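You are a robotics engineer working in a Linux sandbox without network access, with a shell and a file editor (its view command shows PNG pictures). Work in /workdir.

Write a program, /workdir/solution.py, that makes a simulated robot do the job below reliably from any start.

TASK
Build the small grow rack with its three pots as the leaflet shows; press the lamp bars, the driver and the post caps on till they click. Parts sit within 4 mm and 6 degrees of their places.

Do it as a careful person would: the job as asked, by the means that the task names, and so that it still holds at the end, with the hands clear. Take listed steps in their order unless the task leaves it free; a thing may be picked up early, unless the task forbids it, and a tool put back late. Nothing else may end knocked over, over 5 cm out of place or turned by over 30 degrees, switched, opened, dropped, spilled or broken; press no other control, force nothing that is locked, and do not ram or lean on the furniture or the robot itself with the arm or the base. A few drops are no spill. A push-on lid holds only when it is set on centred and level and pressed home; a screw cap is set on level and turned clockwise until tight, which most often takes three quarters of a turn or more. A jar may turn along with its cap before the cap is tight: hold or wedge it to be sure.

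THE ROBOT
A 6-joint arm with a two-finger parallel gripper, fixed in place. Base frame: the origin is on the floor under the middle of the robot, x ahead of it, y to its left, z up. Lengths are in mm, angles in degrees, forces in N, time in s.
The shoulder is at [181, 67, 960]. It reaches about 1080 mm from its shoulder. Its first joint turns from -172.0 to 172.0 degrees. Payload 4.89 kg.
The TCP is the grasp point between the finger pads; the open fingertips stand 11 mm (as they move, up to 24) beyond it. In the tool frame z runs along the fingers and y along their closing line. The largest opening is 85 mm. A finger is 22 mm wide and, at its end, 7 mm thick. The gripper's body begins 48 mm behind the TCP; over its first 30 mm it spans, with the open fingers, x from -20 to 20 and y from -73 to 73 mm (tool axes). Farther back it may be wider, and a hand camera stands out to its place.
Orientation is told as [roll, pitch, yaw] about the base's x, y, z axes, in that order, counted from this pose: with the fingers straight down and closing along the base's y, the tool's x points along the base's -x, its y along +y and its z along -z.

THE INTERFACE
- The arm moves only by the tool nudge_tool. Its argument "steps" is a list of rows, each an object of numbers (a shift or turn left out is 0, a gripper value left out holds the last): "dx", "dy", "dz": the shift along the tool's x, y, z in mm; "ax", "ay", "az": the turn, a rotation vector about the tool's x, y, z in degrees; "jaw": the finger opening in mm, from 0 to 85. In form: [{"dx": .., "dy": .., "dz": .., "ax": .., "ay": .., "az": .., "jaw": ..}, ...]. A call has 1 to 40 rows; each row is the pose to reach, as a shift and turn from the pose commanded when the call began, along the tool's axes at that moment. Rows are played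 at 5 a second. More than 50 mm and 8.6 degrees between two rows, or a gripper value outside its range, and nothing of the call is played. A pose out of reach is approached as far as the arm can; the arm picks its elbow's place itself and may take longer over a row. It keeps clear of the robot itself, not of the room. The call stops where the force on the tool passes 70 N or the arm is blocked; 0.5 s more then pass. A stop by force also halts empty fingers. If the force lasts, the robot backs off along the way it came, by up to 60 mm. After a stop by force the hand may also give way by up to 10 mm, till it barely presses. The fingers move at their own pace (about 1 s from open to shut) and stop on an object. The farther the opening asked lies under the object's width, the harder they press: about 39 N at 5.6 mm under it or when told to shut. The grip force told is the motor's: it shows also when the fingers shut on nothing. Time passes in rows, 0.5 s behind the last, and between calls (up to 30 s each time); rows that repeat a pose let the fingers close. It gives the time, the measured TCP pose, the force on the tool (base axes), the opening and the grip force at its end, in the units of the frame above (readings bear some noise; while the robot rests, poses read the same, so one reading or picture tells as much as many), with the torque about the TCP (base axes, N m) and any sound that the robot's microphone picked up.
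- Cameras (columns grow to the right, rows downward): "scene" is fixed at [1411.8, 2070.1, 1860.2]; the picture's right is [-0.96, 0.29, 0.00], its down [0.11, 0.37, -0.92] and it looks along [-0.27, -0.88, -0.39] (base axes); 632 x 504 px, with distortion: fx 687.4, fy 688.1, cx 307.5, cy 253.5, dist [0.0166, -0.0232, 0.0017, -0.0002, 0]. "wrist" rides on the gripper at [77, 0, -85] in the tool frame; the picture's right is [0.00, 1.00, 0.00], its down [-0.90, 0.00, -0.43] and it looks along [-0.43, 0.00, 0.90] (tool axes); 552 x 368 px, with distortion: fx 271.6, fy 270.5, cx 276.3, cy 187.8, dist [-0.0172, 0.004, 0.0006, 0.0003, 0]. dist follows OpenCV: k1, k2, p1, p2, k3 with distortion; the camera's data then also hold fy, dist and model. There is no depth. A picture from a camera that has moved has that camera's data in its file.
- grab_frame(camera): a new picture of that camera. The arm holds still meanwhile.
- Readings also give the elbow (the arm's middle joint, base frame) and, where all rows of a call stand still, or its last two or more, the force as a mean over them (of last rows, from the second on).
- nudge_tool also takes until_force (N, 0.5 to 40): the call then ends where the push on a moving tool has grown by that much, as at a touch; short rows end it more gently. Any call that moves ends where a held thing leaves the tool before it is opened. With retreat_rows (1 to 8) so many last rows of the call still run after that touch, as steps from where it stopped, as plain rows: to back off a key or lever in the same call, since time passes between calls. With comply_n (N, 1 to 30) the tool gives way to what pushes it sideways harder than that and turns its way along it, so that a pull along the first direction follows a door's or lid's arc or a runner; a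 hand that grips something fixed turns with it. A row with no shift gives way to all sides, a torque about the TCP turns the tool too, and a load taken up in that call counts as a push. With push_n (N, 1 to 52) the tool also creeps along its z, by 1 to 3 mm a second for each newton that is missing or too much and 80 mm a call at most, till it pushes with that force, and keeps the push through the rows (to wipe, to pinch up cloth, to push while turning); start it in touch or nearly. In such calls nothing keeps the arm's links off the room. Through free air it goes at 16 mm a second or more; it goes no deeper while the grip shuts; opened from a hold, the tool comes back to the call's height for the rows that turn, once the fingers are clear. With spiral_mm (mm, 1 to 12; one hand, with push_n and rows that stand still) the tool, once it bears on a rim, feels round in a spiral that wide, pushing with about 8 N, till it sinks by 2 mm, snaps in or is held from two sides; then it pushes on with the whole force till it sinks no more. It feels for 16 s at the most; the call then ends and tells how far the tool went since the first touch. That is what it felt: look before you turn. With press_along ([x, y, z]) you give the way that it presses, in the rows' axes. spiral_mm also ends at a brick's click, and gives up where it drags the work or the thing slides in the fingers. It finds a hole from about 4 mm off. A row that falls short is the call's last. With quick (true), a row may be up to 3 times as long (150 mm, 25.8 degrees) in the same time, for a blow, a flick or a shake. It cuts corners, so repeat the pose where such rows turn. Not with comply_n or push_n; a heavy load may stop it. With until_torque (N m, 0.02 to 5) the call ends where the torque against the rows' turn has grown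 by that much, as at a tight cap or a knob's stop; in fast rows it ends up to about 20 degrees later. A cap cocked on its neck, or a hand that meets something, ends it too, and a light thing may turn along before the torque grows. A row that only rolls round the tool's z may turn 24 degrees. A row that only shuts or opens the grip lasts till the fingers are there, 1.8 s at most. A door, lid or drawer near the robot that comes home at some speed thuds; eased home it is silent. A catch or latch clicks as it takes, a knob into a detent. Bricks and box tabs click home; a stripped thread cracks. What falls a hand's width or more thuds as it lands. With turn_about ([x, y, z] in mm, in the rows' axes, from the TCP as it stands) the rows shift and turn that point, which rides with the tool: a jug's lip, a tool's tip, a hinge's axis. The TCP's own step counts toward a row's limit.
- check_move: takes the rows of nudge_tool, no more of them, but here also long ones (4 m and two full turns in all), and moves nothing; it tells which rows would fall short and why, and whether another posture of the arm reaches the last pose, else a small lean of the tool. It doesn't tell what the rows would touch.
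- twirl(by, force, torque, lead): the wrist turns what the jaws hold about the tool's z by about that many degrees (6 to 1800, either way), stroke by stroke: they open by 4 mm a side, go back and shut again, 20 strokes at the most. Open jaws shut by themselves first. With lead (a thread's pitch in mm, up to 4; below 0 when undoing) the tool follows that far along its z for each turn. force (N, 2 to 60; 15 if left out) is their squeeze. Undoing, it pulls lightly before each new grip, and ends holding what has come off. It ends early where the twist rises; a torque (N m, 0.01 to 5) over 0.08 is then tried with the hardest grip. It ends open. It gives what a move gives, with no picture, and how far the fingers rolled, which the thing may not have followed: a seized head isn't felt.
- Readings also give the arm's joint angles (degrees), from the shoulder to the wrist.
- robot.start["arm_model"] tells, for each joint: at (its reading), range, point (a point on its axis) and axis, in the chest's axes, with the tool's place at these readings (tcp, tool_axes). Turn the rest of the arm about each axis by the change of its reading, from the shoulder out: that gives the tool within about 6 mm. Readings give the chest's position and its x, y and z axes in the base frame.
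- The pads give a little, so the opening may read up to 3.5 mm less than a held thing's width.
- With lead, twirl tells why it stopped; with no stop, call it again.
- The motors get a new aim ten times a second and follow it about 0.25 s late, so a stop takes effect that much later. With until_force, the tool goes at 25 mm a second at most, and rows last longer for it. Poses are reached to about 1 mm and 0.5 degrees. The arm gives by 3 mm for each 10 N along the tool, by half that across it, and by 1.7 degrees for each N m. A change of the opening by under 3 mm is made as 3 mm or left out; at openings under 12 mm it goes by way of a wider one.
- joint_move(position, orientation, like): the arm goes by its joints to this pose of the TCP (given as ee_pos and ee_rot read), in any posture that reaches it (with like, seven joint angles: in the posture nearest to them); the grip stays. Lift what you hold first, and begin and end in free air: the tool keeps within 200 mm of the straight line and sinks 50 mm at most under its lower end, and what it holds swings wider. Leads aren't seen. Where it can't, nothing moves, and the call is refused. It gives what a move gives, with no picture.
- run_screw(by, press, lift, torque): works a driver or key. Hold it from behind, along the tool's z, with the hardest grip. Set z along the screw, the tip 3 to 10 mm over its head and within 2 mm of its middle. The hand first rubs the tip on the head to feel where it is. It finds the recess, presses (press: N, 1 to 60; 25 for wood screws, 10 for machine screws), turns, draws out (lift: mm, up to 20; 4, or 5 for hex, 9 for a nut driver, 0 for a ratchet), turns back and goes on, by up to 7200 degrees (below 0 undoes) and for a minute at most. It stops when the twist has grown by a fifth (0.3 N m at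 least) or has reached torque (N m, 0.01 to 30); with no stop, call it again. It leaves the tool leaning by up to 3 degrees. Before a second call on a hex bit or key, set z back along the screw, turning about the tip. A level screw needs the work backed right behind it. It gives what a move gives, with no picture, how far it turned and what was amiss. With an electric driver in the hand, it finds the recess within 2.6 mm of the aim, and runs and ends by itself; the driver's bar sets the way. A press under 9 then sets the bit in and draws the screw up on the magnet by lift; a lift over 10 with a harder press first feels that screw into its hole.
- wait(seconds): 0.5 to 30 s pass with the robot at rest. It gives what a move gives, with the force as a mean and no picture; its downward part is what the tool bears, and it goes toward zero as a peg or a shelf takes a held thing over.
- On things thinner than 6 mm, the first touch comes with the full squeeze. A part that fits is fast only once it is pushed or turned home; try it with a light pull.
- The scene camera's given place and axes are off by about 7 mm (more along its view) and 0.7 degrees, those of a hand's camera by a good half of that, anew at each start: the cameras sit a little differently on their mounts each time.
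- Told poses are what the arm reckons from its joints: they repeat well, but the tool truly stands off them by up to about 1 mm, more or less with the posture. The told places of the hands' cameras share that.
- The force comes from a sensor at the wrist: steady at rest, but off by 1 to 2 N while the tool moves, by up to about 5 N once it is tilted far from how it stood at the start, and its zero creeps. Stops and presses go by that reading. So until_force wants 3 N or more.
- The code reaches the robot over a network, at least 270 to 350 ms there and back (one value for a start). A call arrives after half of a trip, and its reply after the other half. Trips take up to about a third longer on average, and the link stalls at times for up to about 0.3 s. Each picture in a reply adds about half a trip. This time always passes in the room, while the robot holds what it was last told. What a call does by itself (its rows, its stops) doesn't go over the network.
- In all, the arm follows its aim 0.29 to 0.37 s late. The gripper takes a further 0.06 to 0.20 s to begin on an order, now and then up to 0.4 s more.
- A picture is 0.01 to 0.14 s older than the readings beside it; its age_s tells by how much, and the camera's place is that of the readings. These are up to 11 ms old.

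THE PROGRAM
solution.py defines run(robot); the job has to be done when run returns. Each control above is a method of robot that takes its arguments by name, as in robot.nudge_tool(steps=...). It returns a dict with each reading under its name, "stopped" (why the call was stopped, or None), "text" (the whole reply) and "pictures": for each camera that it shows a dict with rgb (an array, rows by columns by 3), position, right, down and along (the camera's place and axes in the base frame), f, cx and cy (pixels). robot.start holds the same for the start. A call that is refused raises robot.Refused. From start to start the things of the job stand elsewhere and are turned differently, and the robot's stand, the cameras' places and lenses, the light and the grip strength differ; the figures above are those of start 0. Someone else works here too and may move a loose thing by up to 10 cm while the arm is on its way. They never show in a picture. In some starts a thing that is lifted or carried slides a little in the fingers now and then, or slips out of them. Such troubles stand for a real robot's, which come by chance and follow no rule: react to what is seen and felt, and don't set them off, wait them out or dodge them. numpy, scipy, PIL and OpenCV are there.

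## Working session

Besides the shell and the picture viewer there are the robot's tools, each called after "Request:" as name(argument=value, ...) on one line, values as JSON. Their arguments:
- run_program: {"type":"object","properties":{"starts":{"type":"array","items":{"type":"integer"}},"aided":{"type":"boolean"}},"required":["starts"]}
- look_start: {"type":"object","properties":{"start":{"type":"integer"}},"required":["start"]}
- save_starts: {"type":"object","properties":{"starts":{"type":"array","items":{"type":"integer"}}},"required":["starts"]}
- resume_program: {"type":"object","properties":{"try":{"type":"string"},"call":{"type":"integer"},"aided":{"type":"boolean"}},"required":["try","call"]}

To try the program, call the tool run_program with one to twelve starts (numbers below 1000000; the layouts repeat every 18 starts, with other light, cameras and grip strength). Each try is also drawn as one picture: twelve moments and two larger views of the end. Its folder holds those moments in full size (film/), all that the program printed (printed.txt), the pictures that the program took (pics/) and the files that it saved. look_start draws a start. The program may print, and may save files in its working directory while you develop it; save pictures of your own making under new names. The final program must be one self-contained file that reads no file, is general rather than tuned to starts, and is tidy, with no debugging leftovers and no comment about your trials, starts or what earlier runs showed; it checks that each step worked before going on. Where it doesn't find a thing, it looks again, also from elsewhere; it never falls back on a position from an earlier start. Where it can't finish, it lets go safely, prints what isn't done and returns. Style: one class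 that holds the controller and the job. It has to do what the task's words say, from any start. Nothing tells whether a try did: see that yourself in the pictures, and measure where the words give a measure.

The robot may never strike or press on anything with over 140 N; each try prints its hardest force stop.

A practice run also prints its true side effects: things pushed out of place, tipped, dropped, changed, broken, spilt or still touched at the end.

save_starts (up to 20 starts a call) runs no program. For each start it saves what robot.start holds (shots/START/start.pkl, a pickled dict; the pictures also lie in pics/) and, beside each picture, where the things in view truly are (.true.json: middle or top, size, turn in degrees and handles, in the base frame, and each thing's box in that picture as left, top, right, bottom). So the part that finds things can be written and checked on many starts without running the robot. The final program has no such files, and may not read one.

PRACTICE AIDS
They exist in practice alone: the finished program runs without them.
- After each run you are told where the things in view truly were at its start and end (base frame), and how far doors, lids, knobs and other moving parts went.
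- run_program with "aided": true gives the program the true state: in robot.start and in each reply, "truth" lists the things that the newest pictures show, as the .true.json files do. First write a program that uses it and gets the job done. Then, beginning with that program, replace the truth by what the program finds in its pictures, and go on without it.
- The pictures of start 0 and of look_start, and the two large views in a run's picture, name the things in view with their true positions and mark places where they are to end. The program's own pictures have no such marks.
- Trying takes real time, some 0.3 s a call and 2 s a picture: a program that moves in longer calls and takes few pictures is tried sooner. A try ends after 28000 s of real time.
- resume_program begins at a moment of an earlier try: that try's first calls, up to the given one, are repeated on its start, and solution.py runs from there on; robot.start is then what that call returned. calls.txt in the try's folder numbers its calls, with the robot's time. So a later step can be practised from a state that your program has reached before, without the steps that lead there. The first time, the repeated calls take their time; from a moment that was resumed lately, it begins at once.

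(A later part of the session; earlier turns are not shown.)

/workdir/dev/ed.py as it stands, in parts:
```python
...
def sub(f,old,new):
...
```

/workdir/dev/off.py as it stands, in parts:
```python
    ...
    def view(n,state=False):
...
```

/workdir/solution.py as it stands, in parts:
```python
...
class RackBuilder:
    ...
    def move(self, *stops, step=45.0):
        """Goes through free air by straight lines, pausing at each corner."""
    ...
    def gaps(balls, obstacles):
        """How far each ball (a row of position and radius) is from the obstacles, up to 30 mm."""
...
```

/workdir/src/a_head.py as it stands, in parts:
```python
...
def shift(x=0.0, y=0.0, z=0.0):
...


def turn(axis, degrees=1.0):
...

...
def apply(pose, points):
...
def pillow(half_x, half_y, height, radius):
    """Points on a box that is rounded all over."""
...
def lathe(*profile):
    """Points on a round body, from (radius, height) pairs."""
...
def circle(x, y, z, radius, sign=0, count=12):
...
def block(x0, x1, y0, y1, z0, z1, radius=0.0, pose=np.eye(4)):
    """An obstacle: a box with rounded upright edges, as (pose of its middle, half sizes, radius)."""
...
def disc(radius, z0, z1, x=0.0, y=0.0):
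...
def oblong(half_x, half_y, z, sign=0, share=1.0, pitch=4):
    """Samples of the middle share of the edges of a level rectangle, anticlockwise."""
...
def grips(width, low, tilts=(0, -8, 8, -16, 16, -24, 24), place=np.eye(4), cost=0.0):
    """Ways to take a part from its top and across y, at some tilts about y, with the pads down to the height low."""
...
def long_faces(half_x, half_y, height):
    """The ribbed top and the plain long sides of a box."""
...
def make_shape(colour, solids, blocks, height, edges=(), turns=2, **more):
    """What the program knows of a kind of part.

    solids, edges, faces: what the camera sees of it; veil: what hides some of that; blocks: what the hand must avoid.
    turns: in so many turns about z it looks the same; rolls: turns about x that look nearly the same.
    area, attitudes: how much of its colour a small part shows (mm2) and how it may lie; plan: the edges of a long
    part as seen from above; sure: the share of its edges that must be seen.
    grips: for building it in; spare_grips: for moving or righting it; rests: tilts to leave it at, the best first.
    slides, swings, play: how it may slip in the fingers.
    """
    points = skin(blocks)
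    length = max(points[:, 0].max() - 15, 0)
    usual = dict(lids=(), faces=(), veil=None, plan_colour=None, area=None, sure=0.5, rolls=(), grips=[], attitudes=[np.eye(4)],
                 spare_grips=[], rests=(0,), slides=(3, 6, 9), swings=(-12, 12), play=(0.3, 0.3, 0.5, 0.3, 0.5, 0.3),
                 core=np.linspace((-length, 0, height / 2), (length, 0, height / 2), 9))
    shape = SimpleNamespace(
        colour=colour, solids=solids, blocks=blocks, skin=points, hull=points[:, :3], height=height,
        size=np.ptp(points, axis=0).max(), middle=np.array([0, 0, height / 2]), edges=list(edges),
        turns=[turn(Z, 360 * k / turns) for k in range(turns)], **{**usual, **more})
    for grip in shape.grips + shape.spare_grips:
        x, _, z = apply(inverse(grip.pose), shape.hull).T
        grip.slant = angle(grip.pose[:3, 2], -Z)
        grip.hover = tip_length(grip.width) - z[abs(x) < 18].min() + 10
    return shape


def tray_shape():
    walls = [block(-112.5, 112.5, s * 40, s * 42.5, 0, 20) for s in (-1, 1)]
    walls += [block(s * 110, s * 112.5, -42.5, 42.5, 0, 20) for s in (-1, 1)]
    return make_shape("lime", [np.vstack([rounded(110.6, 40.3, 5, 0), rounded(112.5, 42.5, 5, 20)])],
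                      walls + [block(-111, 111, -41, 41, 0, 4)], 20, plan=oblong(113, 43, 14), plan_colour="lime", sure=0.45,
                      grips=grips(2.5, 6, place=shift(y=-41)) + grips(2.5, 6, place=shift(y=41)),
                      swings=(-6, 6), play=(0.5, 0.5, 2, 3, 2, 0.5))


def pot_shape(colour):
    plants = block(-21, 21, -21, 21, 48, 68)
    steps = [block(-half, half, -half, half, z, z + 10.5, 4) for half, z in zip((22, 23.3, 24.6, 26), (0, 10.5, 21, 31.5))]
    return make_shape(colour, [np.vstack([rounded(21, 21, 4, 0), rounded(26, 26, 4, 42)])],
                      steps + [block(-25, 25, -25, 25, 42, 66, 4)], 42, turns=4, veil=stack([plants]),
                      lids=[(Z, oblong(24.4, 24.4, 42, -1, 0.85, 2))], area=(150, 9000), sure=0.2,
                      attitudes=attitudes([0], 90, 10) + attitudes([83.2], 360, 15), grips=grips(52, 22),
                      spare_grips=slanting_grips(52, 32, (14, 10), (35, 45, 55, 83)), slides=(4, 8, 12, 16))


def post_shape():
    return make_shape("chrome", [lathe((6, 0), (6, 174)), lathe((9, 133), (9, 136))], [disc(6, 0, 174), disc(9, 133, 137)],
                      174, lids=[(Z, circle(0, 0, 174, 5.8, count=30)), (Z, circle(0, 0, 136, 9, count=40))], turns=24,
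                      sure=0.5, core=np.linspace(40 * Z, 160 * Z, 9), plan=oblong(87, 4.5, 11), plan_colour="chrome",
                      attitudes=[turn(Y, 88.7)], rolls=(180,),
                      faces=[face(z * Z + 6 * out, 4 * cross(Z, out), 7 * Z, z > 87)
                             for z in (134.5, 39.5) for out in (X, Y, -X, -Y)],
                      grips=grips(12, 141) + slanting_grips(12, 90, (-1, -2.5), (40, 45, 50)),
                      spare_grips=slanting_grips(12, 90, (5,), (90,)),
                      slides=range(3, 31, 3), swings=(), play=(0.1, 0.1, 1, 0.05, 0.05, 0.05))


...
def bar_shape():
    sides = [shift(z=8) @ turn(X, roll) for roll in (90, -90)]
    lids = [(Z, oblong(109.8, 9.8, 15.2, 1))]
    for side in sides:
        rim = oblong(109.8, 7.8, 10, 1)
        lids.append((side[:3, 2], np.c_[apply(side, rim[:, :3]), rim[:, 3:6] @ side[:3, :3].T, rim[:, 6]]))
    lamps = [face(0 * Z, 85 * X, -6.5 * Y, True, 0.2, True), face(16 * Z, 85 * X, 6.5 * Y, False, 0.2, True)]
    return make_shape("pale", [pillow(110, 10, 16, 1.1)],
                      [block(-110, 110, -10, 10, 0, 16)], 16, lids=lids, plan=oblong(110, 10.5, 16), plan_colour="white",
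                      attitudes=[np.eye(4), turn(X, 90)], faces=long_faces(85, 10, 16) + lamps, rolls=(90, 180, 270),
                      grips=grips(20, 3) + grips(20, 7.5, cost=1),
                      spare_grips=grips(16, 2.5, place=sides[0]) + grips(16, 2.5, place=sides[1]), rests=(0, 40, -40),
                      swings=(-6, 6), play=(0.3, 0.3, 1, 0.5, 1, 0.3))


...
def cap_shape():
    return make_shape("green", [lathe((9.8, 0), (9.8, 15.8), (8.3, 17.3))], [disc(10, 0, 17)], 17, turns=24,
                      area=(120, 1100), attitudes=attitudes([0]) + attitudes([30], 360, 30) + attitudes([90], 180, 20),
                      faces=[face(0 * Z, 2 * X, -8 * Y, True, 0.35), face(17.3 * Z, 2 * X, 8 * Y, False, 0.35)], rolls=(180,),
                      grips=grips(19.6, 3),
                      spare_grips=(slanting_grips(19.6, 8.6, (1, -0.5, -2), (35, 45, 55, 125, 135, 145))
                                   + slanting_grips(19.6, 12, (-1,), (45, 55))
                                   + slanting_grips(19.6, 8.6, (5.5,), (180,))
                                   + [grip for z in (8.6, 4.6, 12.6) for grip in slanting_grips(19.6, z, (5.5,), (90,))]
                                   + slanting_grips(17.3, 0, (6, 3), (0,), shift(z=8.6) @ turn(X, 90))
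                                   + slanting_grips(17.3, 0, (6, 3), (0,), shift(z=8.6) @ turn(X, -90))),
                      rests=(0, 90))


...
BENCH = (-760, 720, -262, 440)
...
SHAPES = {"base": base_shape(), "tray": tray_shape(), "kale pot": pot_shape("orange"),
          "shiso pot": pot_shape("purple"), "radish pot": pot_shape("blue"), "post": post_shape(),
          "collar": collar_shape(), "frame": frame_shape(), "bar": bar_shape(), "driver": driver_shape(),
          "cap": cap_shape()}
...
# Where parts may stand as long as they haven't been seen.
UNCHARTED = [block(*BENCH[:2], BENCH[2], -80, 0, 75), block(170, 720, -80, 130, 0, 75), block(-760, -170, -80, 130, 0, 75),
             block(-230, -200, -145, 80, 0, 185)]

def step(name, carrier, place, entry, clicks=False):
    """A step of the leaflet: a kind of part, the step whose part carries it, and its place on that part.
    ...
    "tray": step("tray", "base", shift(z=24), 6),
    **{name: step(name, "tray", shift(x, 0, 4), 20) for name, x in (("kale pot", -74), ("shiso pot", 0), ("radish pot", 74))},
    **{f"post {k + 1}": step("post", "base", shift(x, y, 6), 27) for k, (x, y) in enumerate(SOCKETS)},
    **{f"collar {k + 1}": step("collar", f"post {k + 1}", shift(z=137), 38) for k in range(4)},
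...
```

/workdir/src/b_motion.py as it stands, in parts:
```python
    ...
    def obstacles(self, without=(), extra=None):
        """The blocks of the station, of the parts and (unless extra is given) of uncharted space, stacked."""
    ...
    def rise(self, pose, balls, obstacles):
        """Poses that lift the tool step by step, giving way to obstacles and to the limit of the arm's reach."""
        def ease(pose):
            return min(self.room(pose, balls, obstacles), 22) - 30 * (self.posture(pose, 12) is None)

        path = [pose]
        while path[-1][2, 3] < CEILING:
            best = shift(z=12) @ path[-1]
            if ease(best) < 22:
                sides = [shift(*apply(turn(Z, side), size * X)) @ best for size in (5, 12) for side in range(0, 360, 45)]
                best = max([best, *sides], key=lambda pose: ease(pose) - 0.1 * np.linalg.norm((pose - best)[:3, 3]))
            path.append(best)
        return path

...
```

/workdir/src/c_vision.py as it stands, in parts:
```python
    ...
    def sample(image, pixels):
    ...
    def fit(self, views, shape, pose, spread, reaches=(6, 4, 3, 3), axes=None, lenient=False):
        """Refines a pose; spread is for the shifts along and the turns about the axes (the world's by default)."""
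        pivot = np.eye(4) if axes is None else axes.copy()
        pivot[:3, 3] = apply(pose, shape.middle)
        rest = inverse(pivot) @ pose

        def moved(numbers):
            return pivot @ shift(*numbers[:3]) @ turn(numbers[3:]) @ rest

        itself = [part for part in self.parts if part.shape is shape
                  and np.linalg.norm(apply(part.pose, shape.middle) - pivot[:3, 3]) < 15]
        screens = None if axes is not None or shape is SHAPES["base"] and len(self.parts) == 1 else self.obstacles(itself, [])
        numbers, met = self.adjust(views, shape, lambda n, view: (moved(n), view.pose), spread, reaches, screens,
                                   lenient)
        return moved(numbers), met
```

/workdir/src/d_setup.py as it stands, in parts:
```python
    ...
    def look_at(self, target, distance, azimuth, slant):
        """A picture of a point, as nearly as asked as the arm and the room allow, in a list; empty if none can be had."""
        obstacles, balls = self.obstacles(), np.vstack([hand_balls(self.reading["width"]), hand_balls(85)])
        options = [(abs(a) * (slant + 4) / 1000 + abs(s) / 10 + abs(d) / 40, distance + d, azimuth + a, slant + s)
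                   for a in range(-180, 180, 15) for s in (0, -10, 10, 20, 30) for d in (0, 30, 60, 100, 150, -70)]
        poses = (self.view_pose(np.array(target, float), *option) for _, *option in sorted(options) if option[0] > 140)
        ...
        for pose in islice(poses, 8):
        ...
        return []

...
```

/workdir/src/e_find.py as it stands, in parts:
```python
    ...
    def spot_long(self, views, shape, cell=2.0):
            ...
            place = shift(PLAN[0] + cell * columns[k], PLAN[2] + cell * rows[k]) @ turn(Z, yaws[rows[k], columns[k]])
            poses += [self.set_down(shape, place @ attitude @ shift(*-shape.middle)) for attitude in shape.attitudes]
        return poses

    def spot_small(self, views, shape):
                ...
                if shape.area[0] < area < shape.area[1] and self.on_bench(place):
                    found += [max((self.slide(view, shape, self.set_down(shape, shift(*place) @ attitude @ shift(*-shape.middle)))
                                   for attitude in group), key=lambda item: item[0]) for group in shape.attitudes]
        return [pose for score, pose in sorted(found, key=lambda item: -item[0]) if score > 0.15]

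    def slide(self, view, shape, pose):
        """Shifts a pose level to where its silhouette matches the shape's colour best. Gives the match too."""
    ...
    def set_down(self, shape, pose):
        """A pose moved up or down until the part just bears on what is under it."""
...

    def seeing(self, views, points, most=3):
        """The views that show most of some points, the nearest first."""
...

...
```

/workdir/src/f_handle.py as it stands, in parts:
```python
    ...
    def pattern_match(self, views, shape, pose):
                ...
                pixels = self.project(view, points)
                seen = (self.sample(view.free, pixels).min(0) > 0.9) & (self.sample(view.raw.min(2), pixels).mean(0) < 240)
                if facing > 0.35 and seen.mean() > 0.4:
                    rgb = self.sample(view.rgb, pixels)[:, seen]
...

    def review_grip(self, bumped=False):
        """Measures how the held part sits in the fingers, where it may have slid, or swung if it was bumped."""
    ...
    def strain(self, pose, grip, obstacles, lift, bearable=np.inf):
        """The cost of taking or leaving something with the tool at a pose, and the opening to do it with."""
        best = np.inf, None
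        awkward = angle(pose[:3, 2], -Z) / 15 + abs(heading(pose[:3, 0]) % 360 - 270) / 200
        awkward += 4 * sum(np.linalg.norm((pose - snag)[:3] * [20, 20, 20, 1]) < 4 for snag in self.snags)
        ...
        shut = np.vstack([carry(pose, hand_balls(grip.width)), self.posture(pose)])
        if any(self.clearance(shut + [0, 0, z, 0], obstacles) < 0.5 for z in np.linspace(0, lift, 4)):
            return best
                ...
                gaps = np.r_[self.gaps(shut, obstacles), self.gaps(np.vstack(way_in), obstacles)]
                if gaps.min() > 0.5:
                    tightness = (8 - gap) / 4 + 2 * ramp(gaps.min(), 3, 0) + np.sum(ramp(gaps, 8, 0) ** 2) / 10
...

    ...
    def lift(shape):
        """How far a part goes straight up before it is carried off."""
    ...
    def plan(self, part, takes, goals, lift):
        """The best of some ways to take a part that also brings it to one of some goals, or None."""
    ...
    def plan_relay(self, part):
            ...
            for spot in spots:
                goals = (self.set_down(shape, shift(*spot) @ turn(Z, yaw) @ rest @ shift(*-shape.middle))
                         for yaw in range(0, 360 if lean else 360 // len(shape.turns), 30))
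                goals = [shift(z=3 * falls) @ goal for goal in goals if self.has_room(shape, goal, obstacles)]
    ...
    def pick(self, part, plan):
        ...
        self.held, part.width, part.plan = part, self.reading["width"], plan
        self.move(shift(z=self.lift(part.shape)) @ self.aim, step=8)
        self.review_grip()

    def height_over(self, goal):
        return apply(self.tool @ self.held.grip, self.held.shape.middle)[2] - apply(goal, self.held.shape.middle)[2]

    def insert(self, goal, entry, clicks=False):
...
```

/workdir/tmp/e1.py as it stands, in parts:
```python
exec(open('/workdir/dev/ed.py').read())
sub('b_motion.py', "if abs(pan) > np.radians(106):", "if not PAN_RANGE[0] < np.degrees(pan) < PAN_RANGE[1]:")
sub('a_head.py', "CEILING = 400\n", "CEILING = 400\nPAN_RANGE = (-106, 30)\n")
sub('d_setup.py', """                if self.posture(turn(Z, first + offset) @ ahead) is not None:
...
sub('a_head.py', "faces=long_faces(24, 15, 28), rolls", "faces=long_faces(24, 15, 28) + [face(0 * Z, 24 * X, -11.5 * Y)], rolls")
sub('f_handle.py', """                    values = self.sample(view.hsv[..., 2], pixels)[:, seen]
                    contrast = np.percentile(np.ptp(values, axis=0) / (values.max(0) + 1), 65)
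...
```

View /workdir/tmp/a.png

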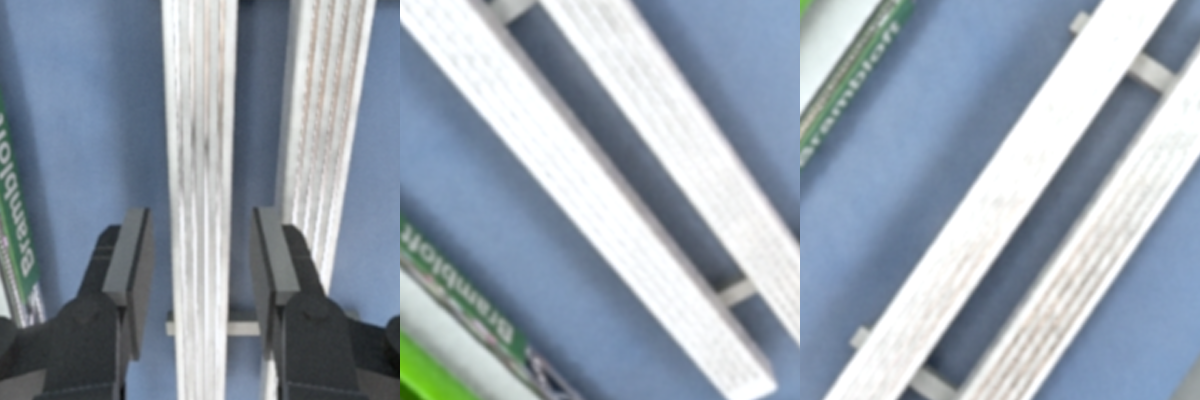

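```bash
cd /workdir; sed -n 598,612p runs/032_start50/log.txt | grep -v "pic$" | cut -c1-200; grep -E "^(39[1-5]) " runs/032_start50/calls.txt | cut -c1-250; python3 - <<'EOF'
import glob,re
# all "met something" style stops on the way to a part
for f in sorted(glob.glob('/workdir/runs/0[23]*/log.txt')):
    L=open(f).read().splitlines()
    for i,l in enumerate(L):
        if l.startswith('HOVER') and 'FORCE' in L[i+1]: print(f[14:25], l[:60], '|', L[i+1][:110])
EOF
```

```text
INSPECT bar [-0.2 -129.9 7.0|0.0 0.0 0.0]
PLAN 2.46 [-0.0 0.0 26.9|180.0 0.0 180.0] [-0.2 -129.9 7.0|0.0 0.0 0.0] [0.1 36.5 163.9|-0.0 -0.0 0.2] 30 36
  #417 t1035.0 n2  [-26.9 -149.0 112.3|0.1 25.4 -144.9] w 30.5 g 0.0 F [-0.5 -1.1 -1.2]
  #418 t1043.3 n36  [0.1 -130.0 57.4|-0.2 -0.0 0.2] w 30.5 g 0.3 F [-0.4 -1.5  0.5]
HOVER bar [-0.2 -129.9 7.0|0.0 0.0 0.0] [0.4 -129.8 7.2|0.0 0.0 -0.0] 0.97
  #420 t1046.0 n6 {'until_force': 6} [0.1 -130.1 40.6|-0.2 -0.1 0.2] w 30.5 g 0.0 F [-0.3 -0.7 -0.1] stopped in row 6: FORCE; 
  #421 t1047.9 n4 {'until_force': 6} [0.3 -130.1 34.0|-0.2 -0.1 0.2] w 30.5 g 0.1 F [-0.1 -0.8  0. ]
  #422 t1049.7 n2  [0.3 -130.1 34.1|-0.2 -0.0 0.2] w 19.9 g 44.2 F [-0.2 -0.8  0.7]
  #423 t1051.5 n4  [0.4 -130.0 54.1|-0.1 -0.1 0.2] w 19.9 g 43.8 F [-0.7 -0.4 -1.5]
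GRIP bar [ 0.04  0.18 -0.26] [0.06 0.28 0.06] [1.   0.96 0.88 0.88 0.88]
  #425 t1056.9 n18  [1.4 36.2 221.9|0.2 -0.2 0.2] w 19.9 g 44.1 F [-0.6 -1.  -1.3]
GRIP bar [ 0.04  0.18 -0.03] [0.05 0.26 0.03] [0.98 0.94 0.86 0.86 0.86]
391 977.9 s nudge_tool
392 978.2 s grab_frame
393 980.5 s nudge_tool
394 982.1 s nudge_tool
395 983.8 s nudge_tool
025_start14 HOVER cap [222.8 -224.5 2.2|153.9 -89.3 -65.1] [222.5 -224.7 |   #489 t1242.2 n7 {'until_force': 6} [223.1 -216.5 26.3|0.3 34.4 89.2] w 29.7 g 0.1 F [-0.4 -0.8 -0.5] stopped
025_start14 HOVER cap [222.8 -224.5 2.4|-141.0 -89.1 -130.1] [222.5 -224 |   #522 t1323.8 n7 {'until_force': 6} [222.8 -216.8 26.3|-0.8 34.3 88.5] w 30.0 g 0.4 F [-0.6 -0.8 -0.9] stoppe
025_start14 HOVER cap [222.8 -224.6 2.2|129.5 -89.0 -40.7] [222.6 -224.8 |   #555 t1405.7 n7 {'until_force': 6} [223.5 -216.2 26.2|0.7 34.3 89.2] w 29.1 g 0.2 F [-0.3 -0.6 -0.6] stopped
025_start14 HOVER cap [222.8 -224.7 2.2|120.6 -89.1 -32.1] [222.9 -224.7 |   #588 t1488.0 n7 {'until_force': 6} [223.4 -217.3 26.2|0.7 34.7 89.2] w 30.0 g 0.1 F [-0.3 -0.1  0.1] stopped
025_start14 HOVER cap [222.8 -224.6 2.2|131.6 -89.3 -42.5] [222.7 -225.0 |   #621 t1569.3 n7 {'until_force': 6} [222.9 -217.2 25.9|0.7 34.6 89.5] w 35.3 g 0.0 F [-1.   0.  -0.3] stopped
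025_start14 HOVER cap [222.9 -224.5 2.1|-124.4 -89.3 -146.9] [222.4 -224 |   #654 t1651.0 n7 {'until_force': 6} [223.3 -216.3 26.1|-0.5 34.4 88.5] w 30.0 g 0.5 F [-0.9 -0.1 -0.3] stoppe
025_start14 HOVER cap [222.8 -224.6 2.2|-111.2 -89.8 -160.5] [222.7 -224 |   #687 t1732.1 n7 {'until_force': 6} [222.9 -217.1 26.1|0.0 35.1 88.5] w 29.7 g 0.2 F [-0.4 -0.1 -1. ] stopped
027_start2/ HOVER cap [-94.5 -165.2 -0.1|0.0 -0.0 86.1] [-95.1 -164.8 -0 |   #561 t1392.2 n6 {'until_force': 6} [-94.1 -164.9 30.0|-0.3 -0.0 86.1] w 35.5 g 0.0 F [-0.2 -1.3  0.8] stoppe
027_start2/ HOVER cap [-94.7 -165.1 -0.0|0.0 -0.0 97.9] [-95.0 -165.0 -0 |   #586 t1447.2 n6 {'until_force': 6} [-94.6 -165.0 30.0|-0.2 0.3 97.9] w 36.0 g 0.0 F [-0.5 -1.1  1.2] stopped
027_start2/ HOVER cap [-94.6 -165.2 -0.1|0.0 -0.0 73.9] [-95.2 -164.9 -0 |   #611 t1502.7 n7 {'until_force': 6} [-94.7 -165.0 30.2|-0.0 -0.1 73.9] w 35.5 g 0.0 F [ 0.2 -1.2  1. ] stoppe
027_start2/ HOVER cap [-94.6 -165.2 -0.1|0.0 -0.0 117.5] [-94.9 -165.3 - |   #636 t1557.1 n6 {'until_force': 6} [-94.6 -165.1 30.3|-0.1 0.0 117.4] w 36.0 g 0.1 F [ 0.  -1.   0.8] stoppe
027_start2/ HOVER cap [-94.6 -165.1 -0.0|0.0 -0.0 55.1] [-94.9 -164.5 0. |   #661 t1613.9 n7 {'until_force': 6} [-94.7 -164.5 30.0|-0.1 -0.0 55.2] w 36.0 g 0.2 F [ 0.4 -1.1  0.8] stoppe
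027_start2/ HOVER cap [-94.6 -165.0 -0.1|0.0 0.0 65.7] [-95.2 -164.8 -0. |   #686 t1670.0 n6 {'until_force': 6} [-94.8 -165.2 30.0|-0.2 -0.1 66.1] w 35.5 g 0.1 F [ 0.4 -1.   1. ] stoppe
027_start2/ HOVER cap [-94.6 -165.2 -0.1|0.0 -0.0 133.9] [-94.8 -165.3 - |   #711 t1724.8 n7 {'until_force': 6} [-94.3 -164.5 30.2|0.1 0.2 133.8] w 35.5 g 0.1 F [ 0.4 -1.6  1.1] stopped
028_start14 HOVER bar [-1.5 -130.3 7.2|0.0 0.0 0.2] [-1.4 -129.9 7.4|0.0 |   #373 t928.3 n6 {'until_force': 6} [-1.6 -130.1 40.7|0.0 -0.2 -0.0] w 30.5 g 0.0 F [0.8 0.4 1.5] stopped in r
032_start50 HOVER bar [-0.1 -129.8 6.9|-0.0 -0.0 180.0] [-0.1 -130.0 7.1 |   #393 t980.5 n6 {'until_force': 6} [-0.3 -130.0 40.7|0.1 0.1 -179.8] w 29.7 g 0.0 F [-1.1 -0.5  0.5] stopped 
032_start50 HOVER bar [-0.2 -129.9 7.0|0.0 0.0 0.0] [0.4 -129.8 7.2|0.0  |   #420 t1046.0 n6 {'until_force': 6} [0.1 -130.1 40.6|-0.2 -0.1 0.2] w 30.5 g 0.0 F [-0.3 -0.7 -0.1] stopped i
032_start51 HOVER tray [451.5 1.2 -1.4|1.6 2.4 36.5] [451.2 1.1 -0.7|1.7 |   #45 t95.9 n6 {'until_force': 6} [477.4 -32.3 32.2|1.8 2.7 36.4] w 18.4 g 0.0 F [ 0.  -0.1  0.3] stopped in r
```

```bash
cd /workdir; cat > tmp/e2.py <<'EOF'
exec(open('/workdir/dev/ed.py').read())
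sub('a_head.py', "grips=grips(20, 3) + grips(20, 7.5, cost=1),", "grips=grips(20, 3) + grips(20, 7.5, cost=1) + grips(20, 9.5, (0,), cost=3),")
sub('f_handle.py', '''        best = np.inf, None
        awkward =''', '''        best, margin = (np.inf, None), 0.5 - 8 * (1 - self.strictness)
        awkward =''')
sub('f_handle.py', "obstacles) < 0.5 for z in", "obstacles) < margin for z in")
sub('f_handle.py', "if gaps.min() > 0.5:", "if gaps.min() > margin:")
sub('f_handle.py', '''        self.move(shift(z=self.lift(part.shape)) @ self.aim, step=8)
        self.review_grip()
''', '''        self.move(shift(z=self.lift(part.shape)) @ self.aim, step=8)
        self.review_grip()
        sag = self.lift(part.shape) - self.height_over(plan.start)
        if sag > 5:
            self.move(shift(z=sag) @ self.aim, step=8)
''')
EOF
python3 tmp/e2.py; dev/build.sh final; awk 'length>120{print FILENAME": "FNR": "length}' src/*.py | grep -v xx | while read l; do f=${l%%:*}; n=$(echo $l | cut -d: -f2); sed -n "${n// /}p" $f | grep -q "dbg(" || echo $l; done; python3 -m pyflakes solution.py 2>&1 | head; python3 - <<'EOF'
import re
s=open('/workdir/solution.py').read()
for n in set(re.findall(r'def (\w+)',s))|set(re.findall(r'^([A-Z_]+) =',s,re.M)):
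    if len(re.findall(r'\b'+n+r'\b',s))<2: print('unused',n)
EOF
cat dev/job_mess.py; cat dev/plan.py | head -70
```

```text
src/a_head.py: 216: 128
src/a_head.py: 234: 125
src/a_head.py: 241: 123
src/a_head.py: 250: 123
src/a_head.py: 302: 121
src/a_head.py: 323: 126
src/a_head.py: 391: 123
src/a_head.py: 405: 126
src/b_motion.py: 203: 121
src/c_vision.py: 199: 126
src/d_setup.py: 10: 122
src/e_find.py: 47: 130
src/f_handle.py: 54: 123
python3.13: No module named pyflakes
unused run
unused __init__
def tip(b, part, tilt=24, over=42):
    sh = part.shape
    b.inspect(part)
    takes = [t for t in b.takes(sh, part.pose, sh.grips[:7], b.obstacles([part]))]
    takes.sort(key=lambda t: -round(angle(t.grip.pose[:3, 2], -Z)))
    obstacles = b.obstacles([part], FINISHED_RACK)
    rng = np.random.default_rng(len(_LOG))
    for _ in range(3000):
        take = takes[rng.integers(min(2, len(takes)))]
        T = take.grip.pose; t = angle(T[:3, 2], -Z)
        P = shift(rng.uniform(-400, 420), rng.uniform(-200, 80)) @ turn(Z, rng.uniform(0, 360))
        sign = rng.choice([-1, 1]); axis = T[:3, 1]
        goal = b.set_down(sh, P @ turn(axis, sign * (t + over)) @ shift(*-sh.middle))
        flat = b.set_down(sh, P @ turn(axis, sign * 88) @ shift(*-sh.middle))
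        if angle((goal @ T)[:3, 2], -Z) < over + 2 and b.has_room(sh, flat, obstacles):
            goal = shift(z=10) @ goal
            cost, release = b.strain(goal @ T, take.grip, b.obstacles([part]), 30)
            if cost < np.inf:
                b.pick(part, SimpleNamespace(**vars(take), total=0, end=goal, release=release))
                b.travel(shift(z=20) @ goal @ T); b.move(goal @ T, step=8); b.let_go(release); part.pose = flat
                dbg('TIPPED', part.name, flat); return
def job(b, rec):
    b.calibrate(); b.survey()
    for name in MESS:
        try: tip(b, [p for p in b.loose(name) if p.pose[2, 2] > 0.9][0])
        except b.Failed as e: b.recover(e)
    if COLLECT:
        dbg('COLLECT')
        b.uncharted = UNCHARTED
        b.look(((x, -90, 0), 360, 90, 18) for x in (-420, -210, 0, 210, 420))
        for p in b.loose():
            if p.pose[2, 2] < 0.9:
                dbg('CLOSE', p.name, p.pose); m = apply(p.pose, p.shape.middle); b.look([(m, 230, 35, 25), (m, 230, 145, 25), (m, 230, 110, 0)])
        return
    b.calibrate = lambda: None
    b.build()
# dev/plan.py "range(18)" [mess seed] [v]: the job with perfect perception and no robot: tests planning only
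exec(open('dev/off.py').read())
import os, multiprocessing as mp, traceback
def state(n):
    f=f'/workdir/data/p{n}.pkl'
    if not os.path.exists(f):
        b,vs,tr=load(n); sv=vs[4:9]; bg=b.background=b.map_background(sv)
        for name in PARTS: b.detect(sv,name,[shift(x,y) for x,y in HOLDER] if name=='post' else [])
        for p in b.loose('bar'): p.pose=b.orient(b.seeing(vs[4:],apply(p.pose,p.shape.core),4),p.shape,p.pose)
        if b.lacking('cap'): b.add_part('cap',shift(-190,90))
        pickle.dump((b.world,b.mount,b.links,bg,[(p.name,p.pose) for p in b.loose()]),open(f,'wb'))
    return pickle.load(open(f,'rb'))
ODD={'post':[91.3],'collar':[101.7,180,0],'cap':[90,180,0],'driver':[90,180,'end',0],'bar':[90,180,0],'frame':[0],'tray':[0],'kale pot':[83.2,0],'shiso pot':[83.2,0],'radish pot':[83.2,0]}
class Fake(RackBuilder):
    def play(s,poses,**o):
        if not o and s.watch:
            ob=s.obstacles()
            for p in poses[::2]:
                if s.posture(p,0) is None: s.notes.append('UNREACHABLE')
        s.commanded=inverse(s.world)@poses[-1]; s.rows+=len(poses)
        w=max(s.jaw,s.grab if s.jaw==0 else 0); s.reading=dict(width=w,stopped=None); return True
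    tool=property(lambda s:s.world@s.commanded if hasattr(s,'commanded') else np.eye(4))
    def snap(s): return None
    def calibrate(s): pass
    def survey(s):
        if not s.uncharted: return
        n=len(s.look(((x,-90,0),360,90,18) for x in (420,210,0,-210,-420))+s.look_at(*HOLDER_LOOK))
        if n<6: s.notes.append(f'survey{n}')
        s.uncharted=[]
    def fit(s,views,shape,pose,*a,**k): return pose,1.0
    def inspect(s,part):
        n=len(s.look_round(part.shape,part.pose)+s.look_at(apply(part.pose,part.shape.middle),160,110,0))
        if n<3: s.notes.append(f'{part.name} views{n}')
    def review_grip(s,bumped=False): pass
    def feel(s,way,limit,step=2):
        if s.held is None: s.commanded=inverse(s.world)@shift(*way)@s.aim; return False
        s.commanded=inverse(s.world)@s.goal@inverse(s.held.grip); s.clicked=True; return True
    def pick(s,part,plan):
        s.grab=plan.grip.width; t=angle((plan.start@plan.grip.pose)[:3,2],-Z); e=angle((plan.end@plan.grip.pose)[:3,2],-Z)
        if plan.total>6: s.notes.append(f'{part.name}:c{plan.total:.0f}/{t:.0f}/{e:.0f}')
        RackBuilder.pick(s,part,plan)
    def insert(s,goal,*a): s.goal=goal; RackBuilder.insert(s,goal,*a)
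    def put_down(s,goal):
        s.goal=goal; s.notes.append(f'relay {s.held.name} {s.held.pose[:2,3].round()}->{goal[:2,3].round()} t{angle(goal[:3,2],Z):.0f}'); RackBuilder.put_down(s,goal)
    def let_go(s,o):
        p=s.held; RackBuilder.let_go(s,o)
        if 20<angle(p.pose[:3,2],Z)<60: p.pose=s.set_down(p.shape,shift(*p.pose[:3,3])@turn(Z,heading(p.pose[:3,0])))
    def persist(s,f,*a):
        try: return f(*a)
        except s.Failed as t: raise RuntimeError(str(t)) from t
    def build_in(s,step):
        if s.rng is not None and s.rng.random()<0.35 and s.loose(step.name):
            carrier=s.done[step.carrier].pose@step.place
            p=min(s.loose(step.name),key=lambda part: np.linalg.norm(part.pose[:2,3]-carrier[:2,3])); odd=ODD[p.name][s.rng.integers(len(ODD[p.name]))]
            for _ in range(50):
                big=p.name in('frame','tray','bar'); yaw=heading(p.pose[:3,0])+s.rng.normal()*20 if big else s.rng.uniform(0,360)
                q=s.set_down(p.shape,shift(*(p.pose[:3,3]+s.rng.uniform(-70,70,3)))@turn(Z,yaw)@(turn(Y,90) if odd=='end' else turn(X,odd))@shift(*-p.shape.middle))
                pts=apply(q,p.shape.hull)
                if s.clearance(np.pad(pts[pts[:,2]>1],((0,0),(0,1))),s.obstacles([p]))>0 and apply(q,p.shape.middle)[1]>-250 and abs(s.aim[:3,3]-q[:3,3]).max()>90:
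                    p.pose=q; s.notes.append(f'<{p.name} {odd} {apply(q,p.shape.middle)[:2].round()}>'); break
        return RackBuilder.build_in(s,step)
def one(n):
    W,mount,links,bg,parts=state(n%18); st=pickle.load(open(f'/workdir/shots/{n%18}/start.pkl','rb'))
    b=Fake(SimpleNamespace(start=st,Refused=KeyError)); b.world,b.mount,b.links,b.background=W,mount,links,bg
    b.commanded=inverse(W)@shift(0,-100,280)@turn(Z,90)@DOWN; b.notes=[]; b.rows=0; b.grab=0; b.watch=True
    b.rng=np.random.default_rng(n) if n>=18 else None
    for a,p in parts: b.add_part(a,p)
    t=time.process_time(); out='ok'
    import io,contextlib
    try:
```

```bash
cd /workdir; cat > tmp/e3.py <<'EOF'
exec(open('/workdir/dev/ed.py').read())
sub('a_head.py', '''    usual = dict(lids=(), faces=(), veil=None, plan_colour=None, area=None, sure=0.5, rolls=(), grips=[], attitudes=[np.eye(4)],
                 spare_grips=[], rests=(0,), slides=(3, 6, 9), swings=(-12, 12), play=(0.3, 0.3, 0.5, 0.3, 0.5, 0.3),
                 core=''', '''    usual = dict(lids=(), faces=(), veil=None, plan_colour=None, area=None, sure=0.5, rolls=(), attitudes=[np.eye(4)],
                 grips=[], spare_grips=[], rests=(0,),
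                 slides=(3, 6, 9), swings=(-12, 12), play=(0.3, 0.3, 0.5, 0.3, 0.5, 0.3),
                 core=''')
sub('a_head.py', '''20, plan=oblong(113, 43, 14), plan_colour="lime", sure=0.45,
                      grips=''', '''20, plan=oblong(113, 43, 14), plan_colour="lime",
                      sure=0.45, grips=''')
sub('a_head.py', '''    steps = [block(-half, half, -half, half, z, z + 10.5, 4) for half, z in zip((22, 23.3, 24.6, 26), (0, 10.5, 21, 31.5))]
''', '''    steps = [block(-half, half, -half, half, 10.5 * k, 10.5 * (k + 1), 4)
             for k, half in enumerate((22, 23.3, 24.6, 26))]
''')
sub('a_head.py', '''    return make_shape("chrome", [lathe((6, 0), (6, 174)), lathe((9, 133), (9, 136))], [disc(6, 0, 174), disc(9, 133, 137)],
                      174, lids=[(Z, circle(0, 0, 174, 5.8, count=30)), (Z, circle(0, 0, 136, 9, count=40))], turns=24,
                      sure=0.5, core=''', '''    return make_shape("chrome", [lathe((6, 0), (6, 174)), lathe((9, 133), (9, 136))],
                      [disc(6, 0, 174), disc(9, 133, 137)], 174, turns=24,
                      lids=[(Z, circle(0, 0, 174, 5.8, count=30)), (Z, circle(0, 0, 136, 9, count=40))],
                      core=''')
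sub('a_head.py', '''                      attitudes=[np.eye(4), turn(X, 90)], faces=long_faces(85, 10, 16) + lamps, rolls=(90, 180, 270),
''', '''                      attitudes=[np.eye(4), turn(X, 90)], faces=long_faces(85, 10, 16) + lamps, rolls=(90, 180, 270),
''')
sub('a_head.py', '''    return make_shape("pale", [pillow(110, 10, 16, 1.1)],
                      [block(-110, 110, -10, 10, 0, 16)], 16, lids=lids, plan=oblong(110, 10.5, 16), plan_colour="white",
''', '''    return make_shape("pale", [pillow(110, 10, 16, 1.1)], [block(-110, 110, -10, 10, 0, 16)], 16,
                      lids=lids, plan=oblong(110, 10.5, 16), plan_colour="white",
''')
sub('a_head.py', '''False, 0.35)], rolls=(180,),
                      grips=grips(19.6, 3),''', '''False, 0.35)],
                      rolls=(180,), grips=grips(19.6, 3),''')
sub('a_head.py', '''UNCHARTED = [block(*BENCH[:2], BENCH[2], -80, 0, 75), block(170, 720, -80, 130, 0, 75), block(-760, -170, -80, 130, 0, 75),
             block(-230, -200, -145, 80, 0, 185)]''', '''UNCHARTED = [block(*BENCH[:2], BENCH[2], -80, 0, 75), block(170, 720, -80, 130, 0, 75),
             block(-760, -170, -80, 130, 0, 75), block(-230, -200, -145, 80, 0, 185)]''')
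sub('a_head.py', '''    **{name: step(name, "tray", shift(x, 0, 4), 20) for name, x in (("kale pot", -74), ("shiso pot", 0), ("radish pot", 74))},
''', '''    "kale pot": step("kale pot", "tray", shift(-74, 0, 4), 20),
    "shiso pot": step("shiso pot", "tray", shift(0, 0, 4), 20),
    "radish pot": step("radish pot", "tray", shift(74, 0, 4), 20),
''')
sub('b_motion.py', '''                sides = [shift(*apply(turn(Z, side), size * X)) @ best for size in (5, 12) for side in range(0, 360, 45)]
''', '''                sides = [shift(*apply(turn(Z, way), size * X)) @ best for size in (5, 12) for way in range(0, 360, 45)]
''')
sub('c_vision.py', '''        screens = None if axes is not None or shape is SHAPES["base"] and len(self.parts) == 1 else self.obstacles(itself, [])
''', '''        in_the_open = axes is not None or shape is SHAPES["base"] and len(self.parts) == 1
        screens = None if in_the_open else self.obstacles(itself, [])
''')
sub('d_setup.py', '''"""A picture of a point, as nearly as asked as the arm and the room allow, in a list; empty if none can be had."""''',
 '''"""A list of one picture of a point, as nearly as asked as the arm and the room allow, or an empty list."""''')
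sub('e_find.py', '''                    found += [max((self.slide(view, shape, self.set_down(shape, shift(*place) @ attitude @ shift(*-shape.middle)))
                                   for attitude in group), key=lambda item: item[0]) for group in shape.attitudes]
''', '''                    for group in shape.attitudes:
                        poses = [self.lay(shape, shift(*place) @ attitude) for attitude in group]
                        found.append(max((self.slide(view, shape, pose) for pose in poses), key=lambda item: item[0]))
''')
sub('e_find.py', "self.set_down(shape, place @ attitude @ shift(*-shape.middle)) for", "self.lay(shape, place @ attitude) for")
sub('f_handle.py', '''(self.set_down(shape, shift(*spot) @ turn(Z, yaw) @ rest @ shift(*-shape.middle))
''', '''(self.lay(shape, shift(*spot) @ turn(Z, yaw) @ rest)
''')
sub('e_find.py', '''    def seeing(self''', '''    def lay(self, shape, frame):
        """The pose of a part that bears on the ground, turned like a frame and with its middle over it."""
        return self.set_down(shape, frame @ shift(*-shape.middle))

    def seeing(self''')
sub('f_handle.py', '''                seen = (self.sample(view.free, pixels).min(0) > 0.9) & (self.sample(view.raw.min(2), pixels).mean(0) < 240)
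''', '''                glaring = self.sample(view.raw.min(2), pixels).mean(0) > 240
                seen = (self.sample(view.free, pixels).min(0) > 0.9) & ~glaring
''')
sub('z_run.py', "\ndef run", "\n\ndef run")
EOF
python3 tmp/e3.py; dev/build.sh final; awk 'length>120{print FNR": "length}' solution.py; tail -5 solution.py; dev/build.sh; grep -h "left the tool\|slipped out" runs/*/log.txt | grep -v TROUBLE | cut -c1-120; grep -l "left the tool\|slipped out" runs/*/printed.txt runs/*/log.txt
```

```text
            self.look_at(100 * Z, 330, 90, 40)


def run(robot):
    RackBuilder(robot).build()
  #47 t93.3 n25  [498.3 9.6 138.4|3.8 -1.1 98.8] w 0.0 g 23.5 F [-0.3  0.7 -0.2] stopped in row 4: the held thing left t
<run_path>.Failed: the arm stopped: stopped in row 4: the held thing left the tool; the commanded pose is now the measur
  #425 t1046.5 n24  [209.6 70.2 179.7|0.0 0.1 179.8] w 10.0 g 1.2 F [ 0.3  0.6 -1.3] stopped in row 4: the held thing le
  #453 t1111.5 n24  [209.9 71.0 180.1|-0.1 0.2 178.8] w 6.5 g 1.4 F [ 0.  -0.1 -1.4] stopped in row 4: the held thing le
  #56 t126.2 n34  [426.5 -44.3 294.7|-0.1 -0.2 90.0] w 0.0 g 28.8 F [-0.4  0.2 -0.5] heard: thud stopped in row 8: the h
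  #141 t323.5 n19  [236.5 -163.3 118.0|-0.2 0.3 101.4] w 2.4 g 1.4 F [ 0.2  0.4 -0.3] stopped in row 5: the held thing l
  #130 t288.9 n24  [292.3 -120.7 121.9|0.2 -0.1 100.2] w 4.9 g 1.5 F [-0.4 -0.1 -0.2] stopped in row 5: the held thing l
runs/011_start3/printed.txt
runs/017_start12/printed.txt
runs/018_start12/printed.txt
runs/020_start12/printed.txt
runs/031_start38/printed.txt
runs/011_start3/log.txt
runs/017_start12/log.txt
runs/020_start12/log.txt
runs/031_start38/log.txt
```

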